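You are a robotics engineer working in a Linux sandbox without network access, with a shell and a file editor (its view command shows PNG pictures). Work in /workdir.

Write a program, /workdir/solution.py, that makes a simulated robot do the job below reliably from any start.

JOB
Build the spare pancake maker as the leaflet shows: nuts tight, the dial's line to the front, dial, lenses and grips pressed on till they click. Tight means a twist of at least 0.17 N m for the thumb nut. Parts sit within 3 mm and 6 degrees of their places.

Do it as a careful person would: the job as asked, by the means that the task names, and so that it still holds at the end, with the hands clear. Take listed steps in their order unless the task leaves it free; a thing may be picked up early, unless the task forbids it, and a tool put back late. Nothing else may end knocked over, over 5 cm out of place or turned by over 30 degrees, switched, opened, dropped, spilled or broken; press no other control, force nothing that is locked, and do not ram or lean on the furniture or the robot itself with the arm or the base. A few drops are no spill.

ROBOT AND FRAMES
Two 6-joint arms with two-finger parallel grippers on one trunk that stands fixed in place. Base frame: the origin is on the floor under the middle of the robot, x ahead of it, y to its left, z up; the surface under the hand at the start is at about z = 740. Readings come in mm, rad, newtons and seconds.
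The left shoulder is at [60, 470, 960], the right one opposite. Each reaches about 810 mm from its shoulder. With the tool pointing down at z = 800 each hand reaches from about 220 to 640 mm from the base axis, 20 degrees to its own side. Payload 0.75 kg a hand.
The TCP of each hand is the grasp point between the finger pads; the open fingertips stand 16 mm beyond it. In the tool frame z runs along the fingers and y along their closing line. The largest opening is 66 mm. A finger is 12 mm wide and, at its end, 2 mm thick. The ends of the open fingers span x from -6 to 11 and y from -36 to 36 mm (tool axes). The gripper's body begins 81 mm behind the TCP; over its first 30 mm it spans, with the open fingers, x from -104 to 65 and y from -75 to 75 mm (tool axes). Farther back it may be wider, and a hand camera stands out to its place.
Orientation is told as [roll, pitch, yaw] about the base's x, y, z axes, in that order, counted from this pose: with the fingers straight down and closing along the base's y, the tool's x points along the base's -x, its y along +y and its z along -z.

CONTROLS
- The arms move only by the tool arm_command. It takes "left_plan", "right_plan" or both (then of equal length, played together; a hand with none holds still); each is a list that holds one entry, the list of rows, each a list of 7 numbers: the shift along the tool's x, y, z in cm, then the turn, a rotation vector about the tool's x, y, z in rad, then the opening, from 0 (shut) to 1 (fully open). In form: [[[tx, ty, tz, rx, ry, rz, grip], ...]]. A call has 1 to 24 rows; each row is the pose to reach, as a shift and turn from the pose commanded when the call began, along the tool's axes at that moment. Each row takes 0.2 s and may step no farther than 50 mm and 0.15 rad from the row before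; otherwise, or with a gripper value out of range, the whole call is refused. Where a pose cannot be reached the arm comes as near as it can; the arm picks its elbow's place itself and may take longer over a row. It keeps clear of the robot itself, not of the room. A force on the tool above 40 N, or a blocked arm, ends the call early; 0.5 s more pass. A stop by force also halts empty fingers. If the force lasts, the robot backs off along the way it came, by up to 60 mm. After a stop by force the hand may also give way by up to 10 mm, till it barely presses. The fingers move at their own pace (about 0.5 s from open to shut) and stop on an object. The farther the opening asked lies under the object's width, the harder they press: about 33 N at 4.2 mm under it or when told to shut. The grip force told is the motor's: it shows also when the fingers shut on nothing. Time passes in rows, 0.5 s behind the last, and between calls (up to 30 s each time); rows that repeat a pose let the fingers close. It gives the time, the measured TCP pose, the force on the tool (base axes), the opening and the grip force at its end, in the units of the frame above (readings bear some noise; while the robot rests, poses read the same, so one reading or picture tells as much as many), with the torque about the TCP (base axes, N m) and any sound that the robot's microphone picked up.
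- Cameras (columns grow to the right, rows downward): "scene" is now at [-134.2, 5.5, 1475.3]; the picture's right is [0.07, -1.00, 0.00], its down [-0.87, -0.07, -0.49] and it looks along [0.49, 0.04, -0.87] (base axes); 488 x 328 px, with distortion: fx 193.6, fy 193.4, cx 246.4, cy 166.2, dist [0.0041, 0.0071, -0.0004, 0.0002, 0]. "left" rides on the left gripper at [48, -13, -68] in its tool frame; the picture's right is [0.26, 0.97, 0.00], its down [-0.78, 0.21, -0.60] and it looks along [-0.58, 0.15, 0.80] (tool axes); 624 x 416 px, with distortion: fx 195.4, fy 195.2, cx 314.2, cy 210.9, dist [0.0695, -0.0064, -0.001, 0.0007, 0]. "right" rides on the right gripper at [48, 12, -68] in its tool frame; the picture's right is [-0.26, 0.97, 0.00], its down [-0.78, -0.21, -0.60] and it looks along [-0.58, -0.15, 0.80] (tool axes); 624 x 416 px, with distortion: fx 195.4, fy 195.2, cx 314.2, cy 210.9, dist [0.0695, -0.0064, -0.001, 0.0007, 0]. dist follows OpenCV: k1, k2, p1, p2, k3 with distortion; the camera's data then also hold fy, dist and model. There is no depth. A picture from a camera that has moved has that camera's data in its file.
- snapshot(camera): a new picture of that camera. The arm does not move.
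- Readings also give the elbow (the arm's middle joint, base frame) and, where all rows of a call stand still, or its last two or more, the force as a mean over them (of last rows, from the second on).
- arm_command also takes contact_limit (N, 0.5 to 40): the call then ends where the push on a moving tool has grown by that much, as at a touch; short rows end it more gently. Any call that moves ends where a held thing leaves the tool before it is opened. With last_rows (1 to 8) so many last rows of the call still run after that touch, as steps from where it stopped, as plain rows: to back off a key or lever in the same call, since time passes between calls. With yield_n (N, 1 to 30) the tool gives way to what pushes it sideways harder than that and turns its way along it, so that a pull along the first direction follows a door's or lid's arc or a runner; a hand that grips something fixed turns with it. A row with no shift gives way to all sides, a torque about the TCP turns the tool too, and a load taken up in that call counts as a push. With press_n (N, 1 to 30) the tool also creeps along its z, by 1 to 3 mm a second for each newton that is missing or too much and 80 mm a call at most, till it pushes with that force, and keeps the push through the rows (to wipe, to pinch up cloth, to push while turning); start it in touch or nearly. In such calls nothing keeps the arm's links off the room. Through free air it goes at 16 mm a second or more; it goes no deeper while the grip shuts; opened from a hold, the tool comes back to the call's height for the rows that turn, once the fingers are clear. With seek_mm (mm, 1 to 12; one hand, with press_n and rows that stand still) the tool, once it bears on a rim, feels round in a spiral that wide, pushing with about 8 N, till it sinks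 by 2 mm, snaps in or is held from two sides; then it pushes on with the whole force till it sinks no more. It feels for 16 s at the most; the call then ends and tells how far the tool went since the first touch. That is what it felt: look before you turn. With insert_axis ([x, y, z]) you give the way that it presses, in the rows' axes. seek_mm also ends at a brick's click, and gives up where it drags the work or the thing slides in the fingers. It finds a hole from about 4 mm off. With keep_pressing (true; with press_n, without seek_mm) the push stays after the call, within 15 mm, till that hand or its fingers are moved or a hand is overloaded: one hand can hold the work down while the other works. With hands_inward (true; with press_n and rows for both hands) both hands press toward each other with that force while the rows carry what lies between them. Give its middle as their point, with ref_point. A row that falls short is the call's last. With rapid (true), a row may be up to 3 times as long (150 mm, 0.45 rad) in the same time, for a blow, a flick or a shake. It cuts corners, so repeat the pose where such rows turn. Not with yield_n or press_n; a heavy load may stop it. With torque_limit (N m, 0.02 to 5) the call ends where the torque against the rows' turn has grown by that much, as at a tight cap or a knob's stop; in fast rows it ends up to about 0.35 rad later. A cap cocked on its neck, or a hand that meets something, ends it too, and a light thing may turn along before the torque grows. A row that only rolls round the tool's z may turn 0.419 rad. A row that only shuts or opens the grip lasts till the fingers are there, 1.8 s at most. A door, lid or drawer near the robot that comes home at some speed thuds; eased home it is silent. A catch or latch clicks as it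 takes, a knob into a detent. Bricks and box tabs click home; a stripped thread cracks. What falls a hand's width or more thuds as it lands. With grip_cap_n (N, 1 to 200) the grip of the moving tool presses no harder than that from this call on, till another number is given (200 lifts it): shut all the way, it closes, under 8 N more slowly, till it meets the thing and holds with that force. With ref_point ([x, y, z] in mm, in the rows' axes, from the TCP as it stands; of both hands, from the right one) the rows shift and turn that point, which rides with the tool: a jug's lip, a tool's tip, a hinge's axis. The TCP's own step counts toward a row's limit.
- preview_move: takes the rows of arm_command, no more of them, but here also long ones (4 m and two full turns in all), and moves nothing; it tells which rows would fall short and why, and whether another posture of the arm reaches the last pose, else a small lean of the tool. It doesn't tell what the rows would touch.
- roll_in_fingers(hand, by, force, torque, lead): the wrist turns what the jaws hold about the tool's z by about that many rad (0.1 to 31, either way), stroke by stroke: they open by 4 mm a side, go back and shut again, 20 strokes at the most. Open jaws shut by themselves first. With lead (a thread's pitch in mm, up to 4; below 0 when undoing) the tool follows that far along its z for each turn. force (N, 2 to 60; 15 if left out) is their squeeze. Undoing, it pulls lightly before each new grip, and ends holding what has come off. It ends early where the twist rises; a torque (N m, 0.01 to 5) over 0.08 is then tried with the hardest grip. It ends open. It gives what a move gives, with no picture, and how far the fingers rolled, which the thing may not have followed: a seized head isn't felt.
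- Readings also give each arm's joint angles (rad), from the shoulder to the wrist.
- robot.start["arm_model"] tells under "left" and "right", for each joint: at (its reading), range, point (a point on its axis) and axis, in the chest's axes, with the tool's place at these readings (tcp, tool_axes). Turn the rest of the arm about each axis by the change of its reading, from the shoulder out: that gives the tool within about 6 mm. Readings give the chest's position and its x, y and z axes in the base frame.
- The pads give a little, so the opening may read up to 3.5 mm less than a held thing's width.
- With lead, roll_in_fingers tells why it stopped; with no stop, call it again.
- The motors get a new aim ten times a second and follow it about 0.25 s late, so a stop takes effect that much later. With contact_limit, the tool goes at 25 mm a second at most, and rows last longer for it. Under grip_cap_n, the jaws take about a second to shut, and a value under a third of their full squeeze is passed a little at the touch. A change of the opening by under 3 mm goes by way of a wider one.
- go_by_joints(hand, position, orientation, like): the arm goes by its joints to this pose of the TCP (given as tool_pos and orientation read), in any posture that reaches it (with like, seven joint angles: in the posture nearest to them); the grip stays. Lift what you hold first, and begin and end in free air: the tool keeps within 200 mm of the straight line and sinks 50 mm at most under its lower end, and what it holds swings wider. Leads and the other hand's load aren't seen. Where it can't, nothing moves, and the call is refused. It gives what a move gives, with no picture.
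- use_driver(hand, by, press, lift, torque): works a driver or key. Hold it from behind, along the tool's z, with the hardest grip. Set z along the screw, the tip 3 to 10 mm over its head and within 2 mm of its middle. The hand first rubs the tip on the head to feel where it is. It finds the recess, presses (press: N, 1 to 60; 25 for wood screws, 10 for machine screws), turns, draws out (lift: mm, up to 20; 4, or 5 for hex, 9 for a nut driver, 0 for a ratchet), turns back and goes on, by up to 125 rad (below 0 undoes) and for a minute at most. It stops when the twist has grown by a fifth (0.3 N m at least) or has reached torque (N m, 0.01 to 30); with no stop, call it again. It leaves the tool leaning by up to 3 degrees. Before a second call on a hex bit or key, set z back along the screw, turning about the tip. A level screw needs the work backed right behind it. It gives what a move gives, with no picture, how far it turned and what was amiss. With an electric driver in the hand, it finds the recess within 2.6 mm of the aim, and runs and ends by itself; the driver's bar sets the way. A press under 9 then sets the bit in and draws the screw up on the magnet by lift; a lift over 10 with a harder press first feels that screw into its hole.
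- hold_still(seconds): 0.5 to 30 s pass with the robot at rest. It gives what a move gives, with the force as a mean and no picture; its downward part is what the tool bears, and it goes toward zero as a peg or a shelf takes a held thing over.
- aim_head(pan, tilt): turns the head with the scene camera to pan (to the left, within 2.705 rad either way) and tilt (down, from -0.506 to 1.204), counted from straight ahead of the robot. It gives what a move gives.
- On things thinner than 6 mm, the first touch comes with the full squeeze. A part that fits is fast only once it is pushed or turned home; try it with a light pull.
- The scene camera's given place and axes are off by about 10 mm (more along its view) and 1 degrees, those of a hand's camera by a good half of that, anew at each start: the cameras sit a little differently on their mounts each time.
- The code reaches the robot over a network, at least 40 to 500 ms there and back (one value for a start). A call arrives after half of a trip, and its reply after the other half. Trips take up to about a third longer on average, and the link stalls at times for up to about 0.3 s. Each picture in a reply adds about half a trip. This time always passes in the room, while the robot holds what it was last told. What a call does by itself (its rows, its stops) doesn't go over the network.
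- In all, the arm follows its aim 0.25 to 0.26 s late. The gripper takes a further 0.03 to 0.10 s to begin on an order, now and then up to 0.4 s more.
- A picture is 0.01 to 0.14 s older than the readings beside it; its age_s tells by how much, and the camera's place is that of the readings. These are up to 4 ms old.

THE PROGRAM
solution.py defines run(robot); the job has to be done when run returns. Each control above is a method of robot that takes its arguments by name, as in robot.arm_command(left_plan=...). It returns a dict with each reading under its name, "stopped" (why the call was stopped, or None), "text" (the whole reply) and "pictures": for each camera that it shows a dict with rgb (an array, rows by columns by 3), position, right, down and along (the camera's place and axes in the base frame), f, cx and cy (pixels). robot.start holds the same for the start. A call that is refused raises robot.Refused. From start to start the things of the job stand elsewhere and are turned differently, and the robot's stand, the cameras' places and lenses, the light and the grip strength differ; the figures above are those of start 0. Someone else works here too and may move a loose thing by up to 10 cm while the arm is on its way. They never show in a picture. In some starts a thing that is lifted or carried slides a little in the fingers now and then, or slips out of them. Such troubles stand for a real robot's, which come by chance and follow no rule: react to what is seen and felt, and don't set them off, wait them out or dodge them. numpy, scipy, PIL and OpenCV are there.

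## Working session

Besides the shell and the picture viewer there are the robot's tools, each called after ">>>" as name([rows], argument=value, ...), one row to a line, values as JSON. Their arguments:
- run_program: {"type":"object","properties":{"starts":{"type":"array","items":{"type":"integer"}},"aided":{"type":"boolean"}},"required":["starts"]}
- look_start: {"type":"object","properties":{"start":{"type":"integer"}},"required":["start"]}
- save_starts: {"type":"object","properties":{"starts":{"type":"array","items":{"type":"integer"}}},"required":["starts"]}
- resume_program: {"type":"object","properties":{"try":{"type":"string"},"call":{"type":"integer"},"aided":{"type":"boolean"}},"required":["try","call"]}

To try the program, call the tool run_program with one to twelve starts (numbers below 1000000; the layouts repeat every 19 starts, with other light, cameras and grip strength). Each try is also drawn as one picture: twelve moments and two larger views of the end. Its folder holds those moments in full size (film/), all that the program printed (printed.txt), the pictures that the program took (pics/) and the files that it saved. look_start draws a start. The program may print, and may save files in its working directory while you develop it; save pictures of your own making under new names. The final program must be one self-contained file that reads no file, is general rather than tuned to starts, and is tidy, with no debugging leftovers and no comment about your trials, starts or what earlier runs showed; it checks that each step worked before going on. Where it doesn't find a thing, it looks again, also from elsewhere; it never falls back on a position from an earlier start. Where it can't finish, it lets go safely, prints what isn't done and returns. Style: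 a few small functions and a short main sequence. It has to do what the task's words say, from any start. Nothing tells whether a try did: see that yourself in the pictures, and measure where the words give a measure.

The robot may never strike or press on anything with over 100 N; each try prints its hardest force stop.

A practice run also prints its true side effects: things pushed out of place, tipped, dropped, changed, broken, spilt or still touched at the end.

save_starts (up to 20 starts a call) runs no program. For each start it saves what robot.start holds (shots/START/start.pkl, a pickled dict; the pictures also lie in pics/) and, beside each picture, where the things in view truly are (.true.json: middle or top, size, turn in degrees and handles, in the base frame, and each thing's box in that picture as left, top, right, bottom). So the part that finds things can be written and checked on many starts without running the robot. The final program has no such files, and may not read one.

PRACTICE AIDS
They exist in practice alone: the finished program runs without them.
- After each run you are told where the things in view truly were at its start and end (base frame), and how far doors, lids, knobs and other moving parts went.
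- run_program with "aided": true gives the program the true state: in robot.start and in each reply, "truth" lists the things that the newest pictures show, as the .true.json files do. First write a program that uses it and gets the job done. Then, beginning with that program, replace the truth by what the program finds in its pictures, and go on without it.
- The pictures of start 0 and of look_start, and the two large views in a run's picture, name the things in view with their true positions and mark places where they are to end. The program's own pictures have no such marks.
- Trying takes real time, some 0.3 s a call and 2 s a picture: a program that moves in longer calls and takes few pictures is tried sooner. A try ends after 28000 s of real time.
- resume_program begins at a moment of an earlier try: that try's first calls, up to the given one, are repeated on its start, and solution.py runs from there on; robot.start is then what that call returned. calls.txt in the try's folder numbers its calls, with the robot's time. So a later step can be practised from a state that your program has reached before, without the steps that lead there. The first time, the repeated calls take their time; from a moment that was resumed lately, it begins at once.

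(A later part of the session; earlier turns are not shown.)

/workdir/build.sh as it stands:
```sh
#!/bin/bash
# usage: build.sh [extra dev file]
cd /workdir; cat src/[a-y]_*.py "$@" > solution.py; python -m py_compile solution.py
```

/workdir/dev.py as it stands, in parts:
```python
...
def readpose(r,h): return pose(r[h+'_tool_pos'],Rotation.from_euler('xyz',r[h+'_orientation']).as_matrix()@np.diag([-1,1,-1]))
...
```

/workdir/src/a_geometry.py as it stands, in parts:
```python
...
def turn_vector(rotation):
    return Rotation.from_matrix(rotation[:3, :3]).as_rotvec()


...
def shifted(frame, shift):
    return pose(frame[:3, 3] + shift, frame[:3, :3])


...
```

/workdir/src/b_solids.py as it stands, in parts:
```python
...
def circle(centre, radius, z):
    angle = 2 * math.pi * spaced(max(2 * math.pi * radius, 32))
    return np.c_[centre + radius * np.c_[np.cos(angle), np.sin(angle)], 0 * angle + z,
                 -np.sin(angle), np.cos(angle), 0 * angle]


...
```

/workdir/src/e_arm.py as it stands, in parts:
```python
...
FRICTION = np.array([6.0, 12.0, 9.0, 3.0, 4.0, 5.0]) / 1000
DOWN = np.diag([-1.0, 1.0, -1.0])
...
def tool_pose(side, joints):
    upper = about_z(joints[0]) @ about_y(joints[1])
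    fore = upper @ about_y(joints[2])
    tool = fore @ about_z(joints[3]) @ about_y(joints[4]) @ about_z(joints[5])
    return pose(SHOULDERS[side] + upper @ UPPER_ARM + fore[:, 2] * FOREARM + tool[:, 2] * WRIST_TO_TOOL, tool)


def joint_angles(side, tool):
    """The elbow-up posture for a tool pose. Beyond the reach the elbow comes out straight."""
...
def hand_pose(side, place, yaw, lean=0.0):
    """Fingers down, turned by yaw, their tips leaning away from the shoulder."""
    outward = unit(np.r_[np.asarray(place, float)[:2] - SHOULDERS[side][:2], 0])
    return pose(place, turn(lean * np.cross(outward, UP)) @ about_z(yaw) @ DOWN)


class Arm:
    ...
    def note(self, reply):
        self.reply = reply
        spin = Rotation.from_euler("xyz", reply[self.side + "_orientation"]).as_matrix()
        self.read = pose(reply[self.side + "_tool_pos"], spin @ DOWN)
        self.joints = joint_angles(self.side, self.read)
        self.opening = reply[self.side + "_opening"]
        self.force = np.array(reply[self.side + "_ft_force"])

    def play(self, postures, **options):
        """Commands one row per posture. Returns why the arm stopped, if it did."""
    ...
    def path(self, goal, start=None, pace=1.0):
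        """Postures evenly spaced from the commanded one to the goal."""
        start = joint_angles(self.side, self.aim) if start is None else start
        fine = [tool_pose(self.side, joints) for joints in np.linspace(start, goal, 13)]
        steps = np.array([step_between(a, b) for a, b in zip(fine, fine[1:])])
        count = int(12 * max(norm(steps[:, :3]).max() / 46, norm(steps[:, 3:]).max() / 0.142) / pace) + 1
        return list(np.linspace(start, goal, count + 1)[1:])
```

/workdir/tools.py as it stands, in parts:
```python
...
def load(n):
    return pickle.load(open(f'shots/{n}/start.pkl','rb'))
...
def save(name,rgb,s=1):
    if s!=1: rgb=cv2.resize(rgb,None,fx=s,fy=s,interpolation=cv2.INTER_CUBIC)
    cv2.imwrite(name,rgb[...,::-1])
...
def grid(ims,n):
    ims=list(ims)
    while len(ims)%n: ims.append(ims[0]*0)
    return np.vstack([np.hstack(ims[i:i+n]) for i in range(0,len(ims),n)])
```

```bash
cd /workdir; export OMP_NUM_THREADS=1; python - <<'EOF'
from dev import *
np.set_printoptions(precision=0)
for n,h in ((0,'left'),(2,'right'),(10,'left')):
  L=pickle.load(open(f'runs/009_start{n}/log.pkl','rb'))
  E=[e for e in L if e['h']==h]; qp=None
  for e in E[2:]:
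    T=readpose(e['read'],h); A=e['aim']; qa=joint_angles(h,A); q=joint_angles(h,T)
    print(n,'%.2f '*6%tuple(qa),'| lag','%4.0f '*6%tuple((qa-q)*1000),'| cart','%4.0f '*6%(*(A[:3,3]-T[:3,3]),*1000*turn_vector(A[:3,:3]@T[:3,:3].T)),'| F',e['read'][h+'_ft_force'],e['read'][h+'_wrist_torque'])
EOF
```

```text
0 -0.48 -0.12 2.05 0.00 1.21 -0.48  | lag  -16   11  -11   13    2  -14  | cart    2   -3   -0   12   -4   -6  | F [-1.8, 1.2, -0.4] [0.04, 0.11, -0.06]
0 -0.48 -0.12 2.05 0.00 1.21 -0.48  | lag  -16   11  -10   15    2  -16  | cart    2   -3   -0   14   -4   -5  | F [-1.4, 1.7, 0.4] [0.02, 0.1, 0.04]
0 -0.97 0.42 1.31 -0.00 1.41 -0.97  | lag    2    9  -14    2    5   -5  | cart    3   -1   -0    1   -2    7  | F [-5.3, 7.9, -1.4] [-0.1, 0.01, -0.06]
0 -0.72 0.63 1.17 0.00 1.34 0.98  | lag    2    5   -4    8   -4    5  | cart    3    1   -2    4   -8   -5  | F [-7.8, 6.2, -0.3] [0.06, -0.05, 0.03]
0 -0.19 0.46 1.46 -0.00 1.22 2.21  | lag   -3  -17   -4   20    4   -3  | cart    2    2    9   15  -20   -7  | F [2.9, -0.5, -1.7] [-0.01, -0.08, 0.05]
0 -0.39 0.66 1.14 0.00 1.04 2.51  | lag   -4    2   -4   17   -7   -0  | cart    3   -0    1   12  -16   -7  | F [-8.8, 2.5, -0.1] [-0.03, 0.09, 0.05]
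0 -0.79 0.23 1.90 0.00 1.01 -1.99  | lag   -3   -7    4    3   -1   -1  | cart   -1    0    1   -1   -4   -4  | F [5.0, -4.2, -0.7] [0.02, 0.07, -0.03]
0 -0.88 0.89 0.70 0.00 1.35 -0.38  | lag   -3   -3   10    3   -1    4  | cart   -2    0   -1    6    0   -7  | F [4.3, -3.2, 1.5] [0.07, 0.1, 0.1]
0 -0.13 0.16 2.19 -0.00 0.49 -1.63  | lag   10  -13    9   32   -7  -19  | cart    0    7    3   16  -13    6  | F [5.9, -2.5, -1.4] [0.05, 0.12, -0.1]
0 -0.65 0.93 0.68 0.00 1.38 1.23  | lag   -3    9  -13    7   -1    8  | cart    2   -2   -1    3   -9  -11  | F [-11.5, 9.1, -0.2] [-0.09, -0.01, 0.07]
0 -0.31 0.47 1.45 0.00 1.23 -0.37  | lag    1  -23   10   15   -4  -12  | cart    0    3    8    8  -21    8  | F [8.9, -3.5, -0.6] [0.01, 0.07, -0.06]
0 -0.16 -0.06 2.34 0.00 0.56 0.04  | lag    1   -9    4   30    1  -21  | cart   -0    4    2   16   -6    1  | F [6.0, -1.3, -1.1] [-0.01, 0.05, 0.08]
0 -0.63 0.28 1.90 0.00 0.97 2.29  | lag   -7   11  -11   12    4   -3  | cart    1   -2   -2   10   -3  -11  | F [-4.9, 3.5, 0.5] [-0.03, -0.08, 0.05]
0 -0.97 0.33 1.80 0.00 1.01 -1.80  | lag    2    1    3   -1    1    5  | cart   -0    1   -1    4    3   -3  | F [2.7, -3.1, 0.0] [0.05, -0.04, -0.01]
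0 -0.16 0.60 1.41 0.00 0.97 0.84  | lag   -0   -1   -2   24   -8  -10  | cart    3    3    1   18  -14   -0  | F [-3.9, -0.1, 1.5] [0.03, 0.03, 0.02]
0 -0.58 0.80 0.93 0.00 1.23 0.52  | lag   -5  -18    0    8   -8    5  | cart    2   -3   11   -7  -27  -12  | F [-2.5, 1.5, -2.1] [-0.04, 0.0, 0.03]
0 -0.15 -0.33 2.67 0.00 0.52 -2.03  | lag    8    4    1   29    7  -18  | cart   -1    5   -2   18    9    5  | F [1.5, -0.3, 3.4] [0.01, 0.08, -0.03]
2 0.48 -0.12 2.05 -0.00 1.21 0.48  | lag    5    7  -19  -17    9   14  | cart    4    0    3  -13  -10   -3  | F [-3.4, -1.5, -1.7] [0.02, -0.05, 0.04]
2 0.48 -0.12 2.05 -0.00 1.21 0.48  | lag    5    7  -18  -17    8   14  | cart    4    0    3  -13  -10   -3  | F [0.0, -1.3, -0.6] [0.03, -0.06, 0.08]
2 0.97 0.42 1.31 0.00 1.41 0.97  | lag   -2    1   -7   -9    3    6  | cart    3   -1    2   -2   -9   -7  | F [-5.0, -8.4, -2.1] [0.12, -0.03, 0.09]
2 0.72 0.63 1.17 -0.00 1.34 -0.98  | lag   -8    2   -8  -10   -5   -5  | cart    6   -2    1   -0  -14   -0  | F [-7.7, -6.7, -0.7] [-0.01, -0.11, -0.1]
2 0.19 0.46 1.46 0.00 1.22 -2.21  | lag   -4  -18   -4  -16   -0    1  | cart    3   -4    9  -10  -25   -0  | F [9.0, 3.0, -1.1] [-0.04, 0.05, -0.08]
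2 0.39 0.66 1.14 -0.00 1.04 -2.51  | lag   -2    8  -24  -12   -1   -4  | cart    7   -0    4   -6  -21    5  | F [-9.5, -3.9, -0.9] [0.03, 0.11, -0.12]
2 0.79 0.23 1.90 -0.00 1.01 1.99  | lag    3  -11    7   -7   -4   12  | cart   -1   -1    2    0   -9   -5  | F [5.5, 3.7, -0.8] [0.02, -0.05, 0.08]
2 0.88 0.89 0.70 -0.00 1.35 0.38  | lag    3    5  -16   -7    3  -12  | cart    1    2    2    0  -12   14  | F [-9.2, -11.8, -1.8] [0.06, 0.0, -0.12]
2 0.48 0.25 1.94 0.00 0.65 2.13  | lag   -3  -15    6  -28   -9   33  | cart    3   -4    5   -3  -21  -19  | F [5.9, 3.6, -1.7] [-0.11, 0.06, 0.1]
2 0.08 -0.01 2.45 0.00 0.71 0.63  | lag   -7  -14    3  -32    4   21  | cart   -0   -6    3  -20   -8   -4  | F [4.3, 1.0, -2.5] [-0.04, -0.04, -0.03]
2 1.05 0.74 1.16 -0.00 1.24 -1.89  | lag   -3   10  -19   -2    6   -7  | cart    3    2    0    2   -4    5  | F [-5.2, -9.2, 0.5] [-0.1, 0.01, -0.07]
2 0.92 0.34 1.93 0.00 0.57 2.79  | lag   -8  -16    8  -10   -4   12  | cart    3   -3    5    7  -10  -13  | F [4.9, 5.6, -2.9] [-0.09, 0.04, 0.04]
2 0.26 0.47 1.74 -0.00 0.63 0.55  | lag   -3    2  -13  -24   -5    9  | cart    6   -3    3  -12  -19    2  | F [-6.0, 0.0, 1.5] [0.02, 0.1, -0.13]
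2 0.13 0.52 1.35 -0.00 1.09 1.75  | lag   -1  -23  -11  -18   -8    1  | cart    7   -3   15  -11  -43    3  | F [0.4, 0.5, -2.2] [0.01, 0.04, -0.1]
2 0.89 0.23 2.01 -0.00 0.91 1.92  | lag  -11    4    3   -9    1   -7  | cart    3   -5   -2  -11   -0    1  | F [0.2, 1.6, 0.1] [-0.02, 0.01, -0.03]
2 0.41 0.04 2.25 -0.00 0.69 2.15  | lag   -9   -3   -5  -21   -7   14  | cart    6   -4    2   -7  -19   -9  | F [-5.3, -2.2, 1.1] [-0.03, 0.07, 0.08]
2 0.91 0.92 0.68 -0.00 1.54 -0.85  | lag   -8  -24   24   -6  -13   -6  | cart    4   -4    7    7  -12   -1  | F [4.8, 7.2, 0.5] [-0.09, -0.01, -0.09]
10 -0.48 -0.12 2.05 0.00 1.21 -0.48  | lag   -6   -1    4  -19  -10   -2  | cart   -2   -5   -1  -19    2    2  | F [-3.4, 2.4, -2.0] [-0.02, -0.07, -0.06]
10 -0.48 -0.12 2.05 0.00 1.21 -0.48  | lag   -6   -2    5  -19  -10   -1  | cart   -2   -5   -1  -19    2    2  | F [-0.8, 0.6, -0.5] [0.03, 0.08, -0.02]
10 -0.97 0.42 1.31 -0.00 1.41 -0.97  | lag   -1   -3  -10  -22   -9   -4  | cart   -1   -6    4  -30    5    7  | F [-5.0, 7.7, -1.8] [-0.07, -0.05, -0.11]
10 -0.72 0.63 1.17 0.00 1.34 0.98  | lag   -4  -16   10  -20  -16    3  | cart   -3   -5    5  -29   -3   -2  | F [-6.6, 5.2, -0.2] [0.0, 0.03, 0.1]
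10 -0.19 0.46 1.46 -0.00 1.22 2.21  | lag   -4  -26   28  -15  -18   10  | cart   -4   -4    5  -17  -13   -9  | F [9.4, -1.9, -0.6] [0.05, 0.08, 0.08]
10 -0.39 0.66 1.14 0.00 1.04 2.51  | lag   -6  -12   16  -15  -28    4  | cart   -0   -6    3  -21  -18   -6  | F [-9.2, 3.5, 0.0] [0.08, 0.09, 0.02]
10 -0.79 0.23 1.90 0.00 1.01 -1.99  | lag  -13  -20    6  -19   -4   -4  | cart   -6   -6    6  -24   -1    1  | F [5.6, -5.1, -1.3] [0.04, 0.03, -0.08]
10 -0.88 0.89 0.70 0.00 1.35 -0.38  | lag   -9  -18   12  -19  -20   -3  | cart   -6   -8    8  -32   -2   -6  | F [-10.3, 10.8, -1.8] [-0.04, -0.06, 0.05]
10 -0.07 0.33 1.91 -0.00 0.76 2.60  | lag   -1  -17   19  -19  -17   18  | cart   -2   -3    3  -14  -14   -7  | F [6.0, -0.9, -3.0] [-0.03, 0.06, 0.09]
10 -1.07 0.69 1.14 0.00 1.32 -1.58  | lag   -8   -1  -21  -19   -4   -8  | cart   -4  -10    6  -31    4    5  | F [-4.6, 9.6, 0.4] [-0.07, -0.02, -0.11]
10 -0.09 0.30 1.83 0.00 1.01 2.48  | lag   -4  -19   18  -15   -8    8  | cart   -3   -4    3  -13   -9   -4  | F [7.0, -1.7, -1.7] [0.03, 0.1, 0.11]
10 -0.59 0.34 1.87 -0.00 0.93 0.82  | lag   -9    1   11  -18  -13   -3  | cart   -5   -5   -3  -13    7    5  | F [1.0, 0.1, 3.4] [0.08, 0.08, -0.08]
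10 -0.90 0.48 1.73 0.00 0.64 0.44  | lag   -9   -1   -7  -23  -18    2  | cart   -2   -9    4  -32   -2    2  | F [-2.6, 5.2, 2.0] [0.11, 0.06, -0.12]
10 -0.70 0.40 1.63 -0.00 0.80 -0.87  | lag  -10  -23    0  -17  -14    2  | cart   -1   -8   12  -34  -19   -4  | F [0.3, -0.2, -3.6] [-0.04, -0.08, 0.06]
10 -0.45 0.13 2.07 -0.00 0.78 -0.61  | lag   -9  -10    8  -17  -15   -2  | cart   -2   -6    2  -20   -9    3  | F [2.6, -1.0, -1.5] [0.01, 0.11, -0.01]
10 -0.56 -0.11 2.36 -0.00 0.90 -1.06  | lag  -16    3    7  -21   -7    5  | cart   -5   -5   -2  -12   11   -8  | F [1.9, -1.5, 1.4] [0.08, 0.03, 0.05]
10 -0.20 0.06 2.16 -0.00 0.77 0.69  | lag   -9   -8   13  -11  -18    2  | cart   -2   -4   -0  -11  -11   -4  | F [-0.8, -0.2, -1.1] [0.01, 0.06, 0.02]
```

```bash
cd /workdir; export OMP_NUM_THREADS=1; cat >> src/e_arm.py <<'EOF'

    def jump(self, joints):
        """Goes to a posture in free air. Afterwards the commanded pose is known, whatever it was before."""
        self.aim = tool_pose(self.side, joints)
        like = np.insert(joints * (1, 1, 1, 1, 1, 1) * MIRROR[self.side], 2, 0.0)
        spin = Rotation.from_matrix(self.aim[:3, :3] @ DOWN).as_euler("xyz")
        self.note(self.robot.go_by_joints(hand=self.side, position=self.aim[:3, 3].tolist(),
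                                          orientation=spin.tolist(), like=like.tolist()))
EOF
sed -i 's/^DOWN = /MIRROR = {"left": np.array([-1, 1, 1, -1, 1, -1]), "right": np.ones(6)}\nDOWN = /' src/e_arm.py
cat > x/servo.py <<'EOF'

import pickle, time
def run(robot):
    t0=time.time(); SV=[]
    rng=np.random.default_rng(1)
    arms={s:Arm(robot,s) for s in('left','right')}
    def go(a,T,n=0):
        q=joint_angles(a.side,T); w=a.play(a.path(q)+[q]*n)
        if w: print('STOP',w,a.read[:3,3],a.force)
    def rc(a): return (a.reply['t'],joint_angles(a.side,a.aim),a.joints.copy(),a.read.copy(),a.force.copy())
    for side,a in arms.items():
        s=1 if side=='left' else -1
        t=a.reply['t']; a.jump(joint_angles(side,hand_pose(side,(350,s*420,960),0))); print('jump',a.reply['t']-t,a.reply['stopped'],[l for l in a.reply['text'].split('\n') if not l.startswith(('left_','right_','t:','chest','head'))],(joint_angles(side,a.aim)-a.joints).round(3))
    for side,a in arms.items():
        s=1 if side=='left' else -1
        for k in range(12):
            p=[(390,30,830,-1.0,0),(320,250,830,0.5,0),(420,-20,830,-2,0.15)][k%3]
            T=hand_pose(side,(p[0],s*p[1],p[2]),s*p[3],p[4]); goal=joint_angles(side,T)
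            go(a,shifted(T,rng.normal(0,8,3)+(0,0,30)),2); rec=[rc(a)]; mode=k//3
            if mode in(0,1):
                a.play(a.path(goal+FRICTION*np.tanh((goal-a.joints)/0.003))); rec.append(rc(a))
                for i in range(5):
                    a.play([goal+np.clip((4,2)[mode]*(goal-a.joints),-FRICTION*1.3,FRICTION*1.3)]*2); rec.append(rc(a))
            else:
                go(a,T,1); rec.append(rc(a)); bias=np.zeros(6)
                for i in range(3):
                    A=np.linspace(1.8,0.6,(6,10)[mode-2])
                    a.play([goal+bias+FRICTION*amp*(-1)**j for j,amp in enumerate(A) for _ in range((2,1)[mode-2])]+[goal+bias]); rec.append(rc(a)); bias+=goal-a.joints
                a.note(robot.hold_still(seconds=3)); rec.append(rc(a))
            SV.append(dict(h=side,T=T,mode=mode,rec=rec))
        t=a.reply['t']; a.jump(joint_angles(side,a.aim)); print('null jump',a.reply['t']-t,(joint_angles(side,a.aim)-a.joints).round(3))
        go(a,hand_pose(side,(350,s*420,960),0))
    pickle.dump(SV,open('sv.pkl','wb')); print('wall',time.time()-t0)
EOF
./build.sh x/servo.py
```

```text
(no output)
```

>>> run_program(starts=[1,10], aided=true)

```text
start 1: the program ran to its end; ended at 359 s after 162 calls; force stops 0; side effects: none; picture: runs/010_start1/film.png
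truly, at the start (base frame, mm): pancake maker housing middle [513.0, 13.0, 769.0], turned -89.0 degrees; thermostat middle [275.0, -62.0, 760.0], turned -15.0 degrees; heat fuse middle [292.0, 205.0, 748.0], turned 67.0 degrees; control cover middle [387.0, 213.0, 758.0], turned -107.0 degrees; heat shield middle [546.0, 228.0, 752.0], turned -94.0 degrees; insulator middle [618.0, -174.0, 753.0], turned -34.0 degrees; insulator middle [366.0, -171.0, 753.0], turned 159.0 degrees; insulator middle [513.0, -178.0, 753.0], turned 34.0 degrees; heating element middle [455.0, 425.0, 764.0], turned -79.0 degrees; hot plate middle [476.0, -331.0, 755.0], turned 175.0 degrees; heat dial middle [414.0, 311.0, 748.0], turned -57.0 degrees; red lens middle [316.0, 146.0, 748.0], turned -79.0 degrees; green lens middle [311.0, 97.0, 748.0], turned -75.0 degrees; thumb nut middle [348.0, -9.0, 747.0], turned -95.0 degrees; handle grip middle [429.0, -121.0, 757.0], turned 33.0 degrees; thumb nut middle [326.0, -60.0, 747.0], turned -75.0 degrees
truly, at the end (base frame, mm): pancake maker housing middle [513.0, 13.0, 769.0], turned -89.0 degrees; thermostat middle [275.0, -62.0, 760.0], turned -15.0 degrees; heat fuse middle [292.0, 205.0, 748.0], turned 67.0 degrees; control cover middle [387.0, 213.0, 758.0], turned -107.0 degrees; heat shield middle [546.0, 228.0, 752.0], turned -94.0 degrees; insulator middle [618.0, -174.0, 753.0], turned -34.0 degrees; insulator middle [366.0, -171.0, 753.0], turned 159.0 degrees; insulator middle [513.0, -178.0, 753.0], turned 34.0 degrees; heating element middle [455.0, 425.0, 764.0], turned -79.0 degrees; hot plate middle [476.0, -331.0, 755.0], turned 175.0 degrees; heat dial middle [414.0, 311.0, 748.0], turned -57.0 degrees;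 red lens middle [316.0, 146.0, 748.0], turned -79.0 degrees; green lens middle [311.0, 97.0, 748.0], turned -75.0 degrees; thumb nut middle [348.0, -9.0, 747.0], turned -95.0 degrees; handle grip middle [429.0, -121.0, 757.0], turned 33.0 degrees; thumb nut middle [326.0, -60.0, 747.0], turned -75.0 degrees
jump 1.9 None [] [ 0.006 -0.019  0.001 -0.    -0.003  0.008]
jump 3.8 None [] [-0.    -0.019 -0.    -0.006 -0.001  0.005]
null jump 0.8999999999999773 [-0.001 -0.019 -0.017  0.001  0.     0.002]
null jump 1.1000000000000227 [ 0.001 -0.024 -0.013 -0.003  0.003  0.003]
wall 331.3674957752228

start 10: the program ran to its end; ended at 386 s after 162 calls; force stops 0; side effects: none; picture: runs/010_start10/film.png
truly, at the start (base frame, mm): pancake maker housing middle [465.0, 36.0, 769.0], turned -91.0 degrees; thermostat middle [389.0, 189.0, 760.0], turned -20.0 degrees; heat fuse middle [417.0, 384.0, 748.0], turned 9.0 degrees; control cover middle [330.0, 290.0, 758.0], turned 159.0 degrees; heat shield middle [537.0, 257.0, 752.0], turned -94.0 degrees; insulator middle [370.0, -132.0, 753.0], turned 66.0 degrees; insulator middle [582.0, -107.0, 753.0], turned 75.0 degrees; insulator middle [505.0, -167.0, 753.0], turned -90.0 degrees; heating element middle [538.0, 441.0, 764.0], turned -104.0 degrees; hot plate middle [542.0, -364.0, 755.0], turned -74.0 degrees; heat dial middle [329.0, 176.0, 748.0], turned 178.0 degrees; red lens middle [278.0, 152.0, 748.0], turned -95.0 degrees; green lens middle [284.0, 84.0, 748.0], turned -128.0 degrees; thumb nut middle [298.0, 26.0, 747.0], turned 165.0 degrees; handle grip middle [370.0, -207.0, 757.0], turned -60.0 degrees; thumb nut middle [295.0, -98.0, 747.0], turned 57.0 degrees
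truly, at the end (base frame, mm): pancake maker housing middle [465.0, 36.0, 769.0], turned -91.0 degrees; thermostat middle [389.0, 189.0, 760.0], turned -20.0 degrees; heat fuse middle [417.0, 384.0, 748.0], turned 9.0 degrees; control cover middle [330.0, 290.0, 758.0], turned 159.0 degrees; heat shield middle [537.0, 257.0, 752.0], turned -94.0 degrees; insulator middle [370.0, -132.0, 753.0], turned 66.0 degrees; insulator middle [582.0, -107.0, 753.0], turned 75.0 degrees; insulator middle [505.0, -167.0, 753.0], turned -90.0 degrees; heating element middle [538.0, 441.0, 764.0], turned -104.0 degrees; hot plate middle [542.0, -364.0, 755.0], turned -74.0 degrees; heat dial middle [329.0, 176.0, 748.0], turned 178.0 degrees; red lens middle [278.0, 152.0, 748.0], turned -95.0 degrees; green lens middle [284.0, 84.0, 748.0], turned -128.0 degrees; thumb nut middle [298.0, 26.0, 747.0], turned 165.0 degrees; handle grip middle [370.0, -207.0, 757.0], turned -60.0 degrees; thumb nut middle [295.0, -98.0, 747.0], turned 57.0 degrees
jump 1.8 None [] [ 0.003 -0.018  0.001  0.    -0.006  0.003]
jump 3.9 None [] [-0.003 -0.02   0.001  0.001 -0.005 -0.003]
null jump 1.1000000000000227 [-0.001 -0.027 -0.009 -0.     0.003  0.001]
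null jump 1.1000000000000227 [-0.002 -0.03  -0.019  0.002  0.002 -0.002]
wall 356.3183469772339
```

```bash
cd /workdir; export OMP_NUM_THREADS=1; python - <<'EOF'
from dev import *
np.set_printoptions(precision=0)
for n in (1,10):
  SV=pickle.load(open(f'runs/010_start{n}/sv.pkl','rb'))
  for s in SV:
    print(n,s['h'][0],s['mode'],' | '.join(' '.join('%4.1f'%v for v in r[3][:3,3]-s['T'][:3,3]) for r in s['rec'][1:]),'  lag0',(s['rec'][0][1]-s['rec'][0][2])*1000)
EOF
```

```text
1 l 0 -4.5  4.9 -12.3 | -0.7  4.6 -12.2 | -3.6  2.2 -10.3 |  0.3  5.1 -9.9 | -4.1  1.2 -9.9 |  0.7  4.8 -9.3   lag0 [ -3.  -1. -26.   3.   1.   1.]
1 l 0 -3.5  3.6 -5.2 |  0.1 -0.5 -1.9 | -3.8  2.9 -5.1 |  0.0  2.1 -1.3 | -1.2  1.3 -2.5 | -1.2  1.9 -2.6   lag0 [  6. -18.  -4.  -1.  -1.  -9.]
1 l 0 -2.2  4.6 -16.1 | -2.9  2.3 -17.9 | -1.3  4.5 -17.9 | -5.7  1.4 -15.8 | -0.3  4.2 -14.1 | -4.3  0.3 -15.1   lag0 [ -5. -13.  -9.  -0.  -4.   4.]
1 l 1 -3.3  3.3 -6.1 | -2.5  2.2 -5.7 | -2.8  1.9 -5.3 | -2.0  3.5 -4.8 | -0.7  1.4 -3.7 | -1.2  1.3 -3.6   lag0 [  5. -37.  -2.  -0.  -0.  -2.]
1 l 1 -5.0  5.1 -6.3 | -3.3  3.1 -3.3 | -2.5  1.4 -2.8 | -2.9  1.8 -2.6 | -0.9  1.3 -2.4 | -2.3  1.4 -2.4   lag0 [ -0. -17.  -9.  -0.   0.  -9.]
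1 l 1 -3.2  1.6 -7.4 | -2.1  2.4 -9.7 | -0.9  2.2 -7.6 | -0.8  2.0 -7.4 | -0.4  1.4 -8.5 | -1.5  2.6 -8.7   lag0 [ -2. -20.  -2.  -2.  -5.   4.]
1 l 2 -2.9  1.5 -5.6 | -3.6  4.2 -14.5 | -0.1 -0.3 -2.7 |  2.0 -0.1  0.9 |  1.8  0.0  0.9   lag0 [ -1. -40.   1.  -3.  -1.  -4.]
1 l 2  1.0 -0.6 -2.9 | -2.4  2.3 -5.2 | -1.7  1.6 -1.1 |  1.5 -0.1 -0.2 |  1.4 -0.1 -0.2   lag0 [ -0. -28.   2.   1.   5. -14.]
1 l 2  0.9  2.7 -8.8 | -3.7  3.3 -17.9 |  0.6 -0.5 -1.9 | -3.1  1.7 -3.8 | -3.0  2.0 -3.3   lag0 [ -3. -15. -13.   2.   5.   5.]
1 l 3 -3.8  0.5 -4.9 | -1.6  3.6 -11.9 | -1.8  1.8 -7.8 | -0.2 -0.9  0.9 | -0.4 -0.5  1.5   lag0 [  5. -42.   5.  -1.  -1.  -4.]
1 l 3 -0.9  2.9 -3.2 | -3.0  3.1 -5.9 | -1.2  1.0 -0.9 |  1.0 -0.3  0.4 |  1.0 -0.4  0.5   lag0 [  6. -24.   1.  -4.  -3.  -4.]
1 l 3 -0.5  3.1 -13.0 | -4.4  5.6 -22.5 |  0.8  0.3  2.4 | -0.9  0.6  2.1 | -0.7  0.1  2.8   lag0 [ -3. -18.  -7.  -2.  -4.   7.]
1 r 0 -3.6 -4.4 -16.2 | -2.9 -4.1 -13.7 | -1.4 -1.0 -10.2 | -3.0 -5.1 -16.1 | -2.9 -3.4 -12.7 | -0.3 -0.2 -10.4   lag0 [ -1. -12. -23.  -2.  10.  -2.]
1 r 0 -1.0 -0.7 -5.4 | -2.2 -1.7 -3.7 | -1.5 -0.3 -3.1 | -0.4 -1.3 -3.1 | -1.2 -0.8 -3.3 | -0.8 -2.0 -3.1   lag0 [ -9. -24.  -3.  -0.   4.   1.]
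1 r 0 -4.6 -3.7 -15.5 | -0.5 -2.2 -10.2 | -4.0 -5.1 -19.1 | -2.0 -5.0 -14.6 | -2.4 -1.7 -13.6 | -1.7 -3.1 -13.0   lag0 [  4.  -7. -23.  -0.   4.  -2.]
1 r 1 -3.5 -2.7 -7.8 | -1.6 -2.3 -6.5 | -1.5 -2.2 -6.2 | -1.4 -2.1 -6.0 | -1.4 -1.8 -5.9 | -1.3 -1.9 -7.8   lag0 [ -5. -37.  -8.   1.   3.   3.]
1 r 1 -5.5 -1.6 -4.7 | -2.1 -1.1 -2.3 | -2.1 -1.6 -1.3 | -1.7 -1.3 -1.2 | -1.0 -0.7 -1.3 | -1.0 -0.6 -1.3   lag0 [ -3. -18.  -5.  -4.  -1.   2.]
1 r 1 -3.7 -3.8 -12.0 | -1.6 -1.5 -7.4 | -1.3 -2.9 -7.1 | -2.7 -3.2 -10.6 | -1.3 -1.5 -6.9 | -1.5 -1.3 -7.6   lag0 [  3. -15.  -8.  -2.  -5.  -5.]
1 r 2 -1.2 -2.9 -5.1 | -4.6 -2.5 -13.1 |  3.1 -1.3 -3.4 | -1.9 -0.4  1.3 | -2.1 -0.6  1.1   lag0 [ -2. -41.   0.  -3.   2.   8.]
1 r 2 -1.2 -1.7 -4.1 | -3.7 -3.1 -5.2 | -1.0  0.6 -0.9 | -0.4  1.2 -1.0 | -0.5  1.0 -0.9   lag0 [ -4. -24.  -4.  -4.   6.   4.]
1 r 2 -1.8 -3.9 -7.2 | -4.4 -6.6 -17.1 |  0.0  1.6 -2.0 | -1.3 -0.6 -2.2 | -1.2 -0.4 -1.5   lag0 [  3.  -3. -35.  -1.  12.  -1.]
1 r 3 -4.6 -0.8 -6.6 | -5.4 -4.9 -18.3 |  0.3  1.9  0.6 |  0.8 -0.6  5.1 |  0.9 -0.6  5.0   lag0 [  4. -33. -12.  -1.   8.   8.]
1 r 3 -2.3  0.8 -1.9 | -4.0 -2.4 -6.4 |  0.1  0.2 -0.2 |  0.1  0.3  0.5 | -0.1  0.0  0.5   lag0 [ -4. -23.  -8.  -2.   6.   5.]
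1 r 3 -7.4 -3.6 -26.2 | -5.5 -4.0 -18.3 |  0.9 -1.1 -4.2 |  1.4  0.5  4.3 |  1.1  0.4  4.3   lag0 [ -1.  -6. -30.   2.   7.  -7.]
10 l 0 -5.5  4.1 -11.2 | -1.9  5.5 -9.2 | -4.4  0.8 -8.0 | -0.2  4.8 -7.7 | -3.7  0.9 -7.3 | -0.1  3.1 -7.1   lag0 [  4.   3. -35.  -2.   6.  12.]
10 l 0 -2.5  3.7 -7.3 | -1.0 -0.5 -3.0 | -0.4  2.7 -2.6 | -1.3  0.1 -2.4 | -1.3  2.2 -2.0 | -0.7 -0.5 -2.2   lag0 [  2. -25.  -1.   4.   0. -11.]
10 l 0 -2.4  5.3 -16.5 | -3.0  3.5 -15.3 | -1.5  2.4 -14.6 | -2.4  3.4 -14.5 | -0.8  0.6 -12.1 | -0.9  2.8 -12.3   lag0 [ -2.  -3. -32.  -4.   9.  12.]
10 l 1 -2.0  2.0 -3.9 | -1.2  1.3 -3.8 | -0.8  0.9 -3.8 | -2.1  1.6 -4.0 | -1.8  1.2 -3.9 | -1.7  1.2 -3.9   lag0 [  5. -37.  -3.  -1.   2.  -5.]
10 l 1 -3.9  6.1 -6.9 | -2.6  1.1 -3.1 | -2.1  2.8 -2.9 | -0.8  1.2 -2.0 | -0.6  1.5 -1.9 | -1.7  2.4 -1.8   lag0 [ -1. -19.  -5.  -1.   2. -10.]
10 l 1 -4.7  1.1 -10.7 | -0.7  3.6 -12.4 | -3.1  2.3 -12.3 | -3.2  2.4 -12.0 | -3.0  2.5 -11.8 | -3.3  3.2 -11.4   lag0 [ -3. -24.   5.   0. -11.   3.]
10 l 2 -2.4  0.5 -5.8 | -3.1  4.9 -15.4 |  0.6 -0.1  1.2 | -0.2 -1.3  0.2 | -0.2 -1.0 -0.3   lag0 [ -1. -38.  -3.   1.   2. -10.]
10 l 2  0.6  4.5 -2.9 | -2.1  3.8 -7.4 | -0.6 -1.3  1.2 | -1.5  0.8 -0.5 | -1.2  0.5 -0.3   lag0 [  0. -19.  -3.   1.   1. -10.]
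10 l 2  0.1  3.0 -7.5 | -1.7  5.4 -16.2 | -2.3 -0.9 -0.7 |  0.7  0.4 -1.0 |  0.4  0.8 -1.8   lag0 [ -3. -13. -14.  -3.  -0.   4.]
10 l 3 -3.2  0.1 -5.0 | -1.7  3.6 -12.1 | -3.5  2.2 -9.3 |  2.2 -0.3  0.5 |  2.0 -0.2  1.0   lag0 [  6. -40.   2.  -1.  -5.  -3.]
10 l 3 -1.5  3.3 -5.2 | -2.2  1.4 -5.3 | -1.5  1.5 -1.3 |  0.0  0.1  0.6 |  0.3 -0.1  0.6   lag0 [  3. -28.   3.   0.  -1.  -8.]
10 l 3 -4.3  4.0 -15.0 | -3.7  5.4 -14.6 |  1.7 -0.5 -3.9 |  0.3 -0.5  1.0 |  0.1 -0.5  0.9   lag0 [ -1.  -0. -39.  -3.  14.   5.]
10 r 0 -1.3 -3.1 -12.0 | -3.0 -4.2 -15.9 | -0.6 -1.3 -11.3 | -3.9 -4.9 -16.5 | -1.4 -3.8 -10.0 | -3.7 -5.0 -15.8   lag0 [  1. -13.  -6.  -2.  -4.  -1.]
10 r 0 -2.7 -1.4 -5.7 | -1.8 -1.7 -2.8 | -1.8 -1.3 -2.5 | -1.0 -0.1 -2.6 | -1.4 -0.9 -2.0 | -0.3  0.4 -1.8   lag0 [ -5. -24.  -6.  -2.   3.  12.]
10 r 0 -5.2 -3.5 -17.3 |  0.5 -1.9 -8.2 | -4.5 -3.6 -17.6 | -2.4 -4.0 -13.2 | -0.5 -1.1 -13.0 | -1.6 -2.7 -10.1   lag0 [  3.  -9. -22.  -0.   5.  -3.]
10 r 1 -3.8 -1.8 -9.0 | -1.8 -2.0 -7.8 | -0.9 -2.5 -7.8 | -1.7 -1.7 -7.4 | -0.7 -2.2 -7.3 | -1.4 -1.3 -8.1   lag0 [ -5. -41.  -2.   1.   0.   7.]
10 r 1 -5.0 -3.3 -6.5 | -1.0 -0.8 -3.1 | -1.0 -0.8 -3.6 | -2.2 -1.7 -3.3 | -2.1 -0.9 -3.4 | -1.7 -1.2 -3.2   lag0 [ -4. -25.  -8.  -2.   4.  12.]
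10 r 1 -3.3 -4.8 -16.5 | -3.0 -3.7 -11.7 | -2.0 -3.3 -15.7 | -2.7 -4.7 -14.1 | -1.0 -1.6 -8.2 | -2.7 -4.2 -14.0   lag0 [  2.   1. -38.  -0.  16.  -8.]
10 r 2  0.0 -5.4 -4.2 | -0.9 -3.0 -12.4 | -3.6 -1.9 -3.0 | -0.7 -1.0 -2.6 | -0.5 -0.8 -1.9   lag0 [ -2. -31. -13.   1.   5.   8.]
10 r 2 -1.4 -1.1 -2.1 | -2.7 -3.5 -5.9 | -0.2  1.9  0.4 | -2.2 -2.4 -1.4 | -1.8 -2.7 -1.3   lag0 [ -3. -25.  -1.  -3.   0.  10.]
10 r 2 -2.2 -4.0 -8.7 | -4.8 -3.7 -17.5 |  0.6 -2.3 -1.5 |  0.6  1.7  1.7 |  0.2  1.2  1.2   lag0 [  2.  -6. -28.   3.   9. -12.]
10 r 3 -4.1 -1.9 -5.0 | -4.1 -2.8 -10.6 |  0.1 -0.2 -7.5 | -1.8 -2.9 -2.9 | -1.3 -2.7 -2.3   lag0 [  4. -34.  -9.  -1.   1.   4.]
10 r 3 -1.3  1.4 -2.5 | -5.4 -4.2 -7.3 |  1.9  0.9 -0.6 |  0.2  0.7 -0.1 | -0.1  0.4 -0.2   lag0 [ -6. -31.   6.  -1.  -4.  12.]
10 r 3 -5.9 -4.8 -26.4 | -4.3 -5.1 -18.5 | -1.1 -0.4 -4.4 | -0.1  0.0 -3.9 | -0.5 -0.5 -2.8   lag0 [  4. -14. -12.  -1.  -4.  -2.]
```

```bash
cd /workdir; export OMP_NUM_THREADS=1
python - <<'EOF'
from dev import *
np.set_printoptions(precision=0)
for n,ks in ((1,(0,1,4,5,6,7,8)),):
  SV=pickle.load(open(f'runs/010_start{n}/sv.pkl','rb'))
  for k in ks:
    s=SV[k]; g=joint_angles(s['h'],s['T']); print(s['mode'],g*1000); p=None
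    for r in s['rec']:
        print('  %.1f lag'%r[0],'%4.0f '*6%tuple((r[1]-r[2])*1000),' moved','%4.0f '*6%tuple((r[2]-(r[2] if p is None else p))*1000),r[4]); p=r[2]
EOF
```

```text
0 [-927.  836. 1028.    0. 1277.   73.]
  7.2 lag   -3   -1  -26    3    1    1   moved    0    0    0    0    0    0  [-6.  7. -1.]
  8.2 lag   -4   -4  -21   -0   -9   -7   moved  -16   68   -2    6  -60   -8  [-6. 10.  2.]
  9.3 lag    4  -34  -19   -6   -2   -2   moved    6    2   -4   -1   -8   -6  [-1.  1. -3.]
  10.5 lag   -5  -31  -19   -2    6    6   moved   -6   -3   -0   -3    2    4  [ 6. -8. -4.]
  11.7 lag    2  -30  -19    2    5   -2   moved    8   -1   -0    3    1    2  [ 4. -4. -2.]
  12.8 lag   -5  -29  -21    0    7   -3   moved   -9   -1    2   -6   -5   -5  [ 2. -1. -3.]
  14.0 lag    2  -29  -18    2    6    4   moved    9    1   -3    6    4    5  [ 1. -1. -3.]
0 [ -702.   226.  2117.     0.   799. -1202.]
  17.4 lag    6  -18   -4   -1   -1   -9   moved    0    0    0    0    0    0  [ 5. -4. -2.]
  18.4 lag    6    2  -17   -4   -5    1   moved    9  103  -11    1  -95  -11  [-4.  3.  1.]
  19.6 lag   -3  -25   -6    3   -8   -3   moved    2   -1  -14   -9    3   15  [ 0. -0. -3.]
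  20.8 lag   -5  -21   -3    0    6   -5   moved   -4   -4   21   10  -15  -11  [ 5. -3. -2.]
  21.9 lag    1  -21   -9    1   -3    1   moved    9   -0  -17   -8   19    8  [-2.  1. -2.]
  23.2 lag   -7  -22    7   -1   -5   -4   moved   -8    1    5    9   -8   -8  [ 5. -2. -2.]
  24.3 lag    3  -21  -13   -4   -0    1   moved    3   -1    1   -4   -1    8  [-2.  0. -2.]
1 [ -702.   226.  2117.     0.   799. -1202.]
  49.0 lag   -0  -17   -9   -0    0   -9   moved    0    0    0    0    0    0  [ 4. -5. -1.]
  50.0 lag    4    4  -12   -0    2    4   moved   16   60   20   -0  -87    6  [-1. -2.  2.]
  51.1 lag   -4  -20  -19   -1    1   -0   moved   -2   -2  -10    2   10   -3  [ 0.  1. -4.]
  52.3 lag    0  -14  -18   -0   -3    3   moved   -0   -1   -1   -5   -7    3  [-1.  0. -2.]
  53.5 lag    1  -12  -17    7    2   -3   moved    0    0   -1   -1    6    1  [-1.  0. -2.]
  54.7 lag   -0  -13  -16    2   -0   -5   moved    0   -0   -0    6   -8    0  [-1. -0. -2.]
  55.9 lag   -1  -13  -14    1    3   -4   moved    0    1   -1   -7    8   -2  [-1.  0. -3.]
1 [-937.  979.  760.   -0. 1253. 1063.]
  60.8 lag   -2  -20   -2   -2   -5    4   moved    0    0    0    0    0    0  [-3.  4.  1.]
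  61.8 lag   -4  -24    9    2  -12   -8   moved  -11   -2   80   -3  -85    1  [ 4. -5.  2.]
  63.0 lag    5  -28   -8    1   -4   -8   moved    0    1    6    6   -9   -3  [-3.  3. -1.]
  64.2 lag    2  -27  -14   -5    2   -3   moved    2   -1   -4   -3    2   -0  [-5.  7. -2.]
  65.4 lag   -2  -28   -6   -2   -4   -2   moved   -0    1   -3    0    2   -0  [1. 0. 0.]
  66.5 lag   -2  -27   -6   -2    4   -1   moved    0   -1    7   -0  -11   -0  [ 7. -9. -1.]
  67.7 lag   -1  -27  -17   -3    5   -0   moved   -1    0   -1    1    9   -0  [ 0.  0. -1.]
2 [-927.  836. 1028.    0. 1277.   73.]
  70.5 lag   -1  -40    1   -3   -1   -4   moved    0    0    0    0    0    0  [ 8. -9. -1.]
  71.6 lag    4   -7   -7   -3   -0    5   moved    7   10   29    0  -66    3  [ 1. -2.  2.]
  75.0 lag    0  -21  -11    1    3    0   moved    3   14    4   -4   -3    4  [-2.  2. -0.]
  78.4 lag    1  -26  -11    1    6   -1   moved   -0  -16  -11    1   -1    2  [ 2. -2. -1.]
  81.7 lag   -1  -30    1   -1   -0   -3   moved    3   -1  -11    2   11    0  [ 7. -8. -1.]
  85.5 lag   -1  -29   -1   -1    0   -3   moved   -0   -1    2    0   -1   -0  [ 5. -6. -1.]
2 [ -702.   226.  2117.     0.   799. -1202.]
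  88.9 lag   -0  -28    2    1    5  -14   moved    0    0    0    0    0    0  [ 4. -3. -2.]
  90.0 lag    0  -12    5   -2    3   -4   moved  -20   92    3    3 -113  -29  [ 1. -0.  2.]
  93.4 lag    0  -13   -3   -2   -1   -0   moved    0    2    8    0    4   -4  [ 2. -1. -1.]
  96.8 lag   -1  -12  -10    0    1   -2   moved    2  -15    4   -4   -3    2  [-2.  2.  0.]
  100.2 lag   -4  -15   -7    1    2   -2   moved    2    4  -10    1    1   -2  [ 2. -2. -0.]
  104.0 lag   -4  -15   -7    1    2   -4   moved   -0   -0    0   -0   -0    2  [ 2. -0. -1.]
2 [-937.  979.  760.   -0. 1253. 1063.]
  108.7 lag   -3  -15  -13    2    5    5   moved    0    0    0    0    0    0  [0. 1. 1.]
  109.9 lag   -3  -13   -3   -3    4    5   moved   45   23   38   -2  -73   47  [-0. -1.  2.]
  113.3 lag    2  -28   -3    0   -1    5   moved   -5   14    1   -3    5    0  [ 0. -1. -1.]
  116.7 lag    2  -30   -5   -3    7   -2   moved    1  -25   -2    3   -8   12  [ 5. -8. -0.]
  120.1 lag    4  -29  -20    1    9    4   moved   -1   -5   14   -6    6  -14  [  8. -12.  -2.]
  123.9 lag    3  -27  -22    1    8    5   moved    0   -2    1    0    0   -1  [ 5. -8. -2.]
```

```bash
cd /workdir; export OMP_NUM_THREADS=1; python - <<'EOF'
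from dev import *
L=pickle.load(open('runs/009_start0/log.pkl','rb'))
F=[e for e in L if e['tag']=='finger']
print([e['read'][e['h']+'_opening'] for e in F])
g=lambda im:(255*(im/255.)**0.6).astype(np.uint8)
save('v/a.png',grid([g(F[k]['pic']['rgb']) for k in (0,1,2,3,4,7)],2))
EOF
```

```text
[0.0, 19.9, 39.9, 65.9, 0.0, 19.9, 39.9, 65.9]
```

View /workdir/v/a.png

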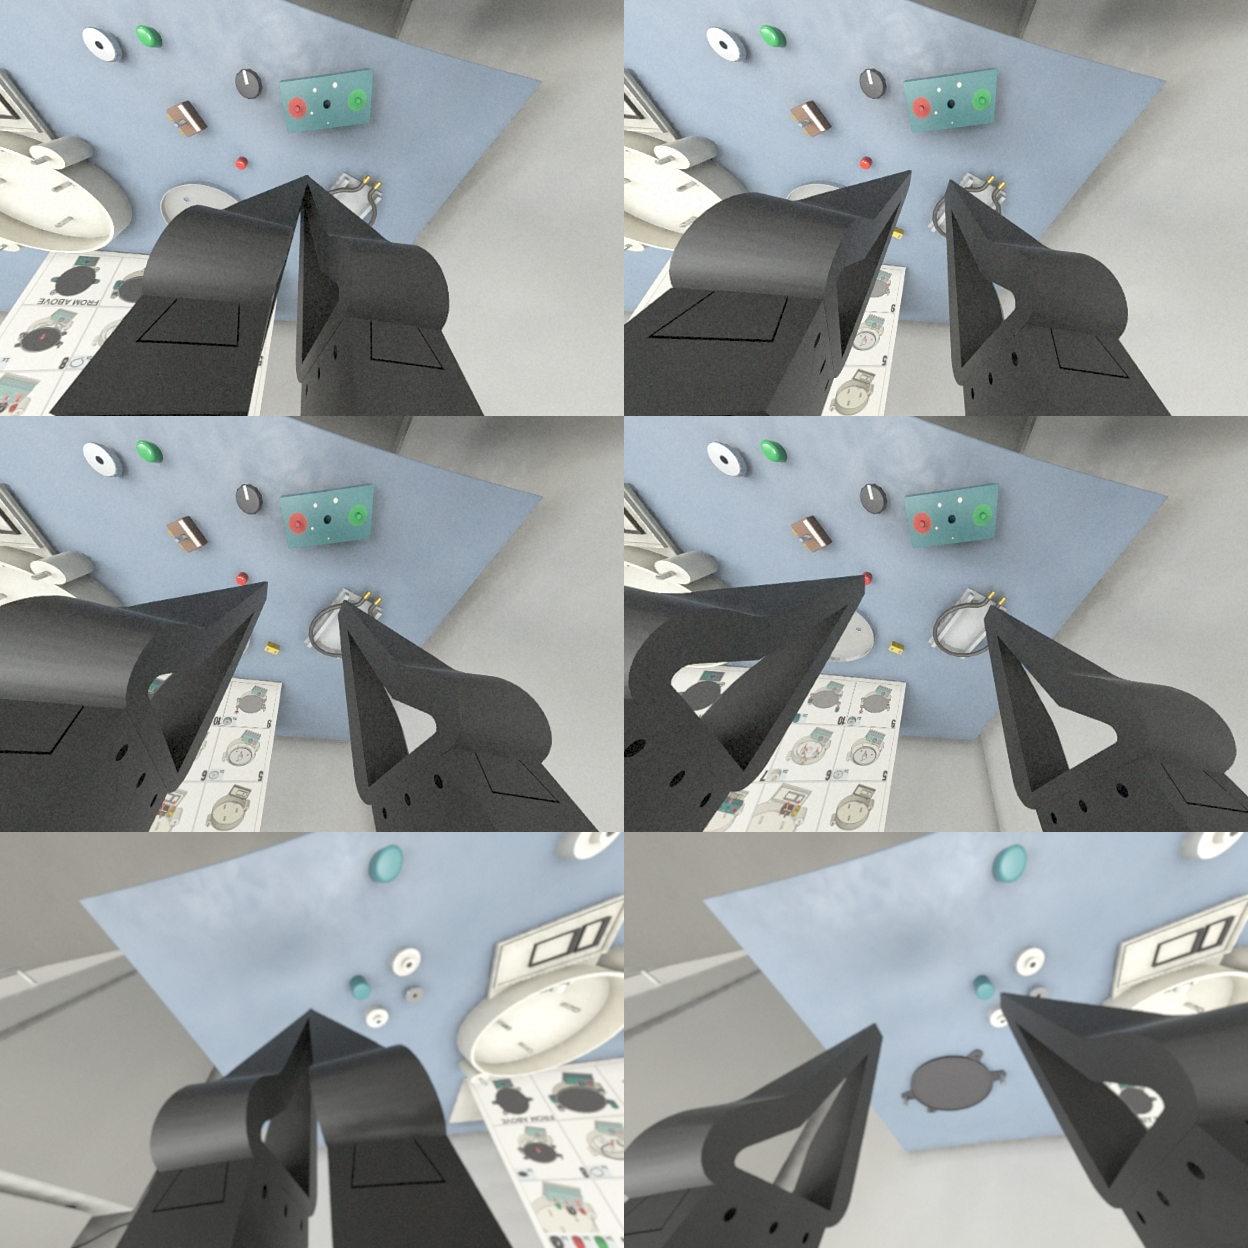

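```bash
cd /workdir; export OMP_NUM_THREADS=1; python - <<'EOF'
from dev import *
L=pickle.load(open('runs/009_start0/log.pkl','rb'))
F=[e for e in L if e['tag']=='finger']
g=lambda im:(255*np.clip(im/160.,0,1)**0.6).astype(np.uint8)
avg=np.mean([e['pic']['rgb'] for e in L if e['h']=='left' and e['tag']=='view'],0)
def z(im):
    im=cv2.resize(g(im)[140:300,170:450],None,fx=4,fy=4,interpolation=cv2.INTER_CUBIC).copy()
    for x in range(180,450,20):
        for y in range(160,300,20): cv2.circle(im,((x-170)*4+2,(y-140)*4+2),2 if x%100==0 or y%100==0 else 1,(255,0,0),-1)
    return im
save('v/a.png',np.vstack([z(avg),z(F[1]['pic']['rgb'])]))
EOF
```

```text
(no output)
```

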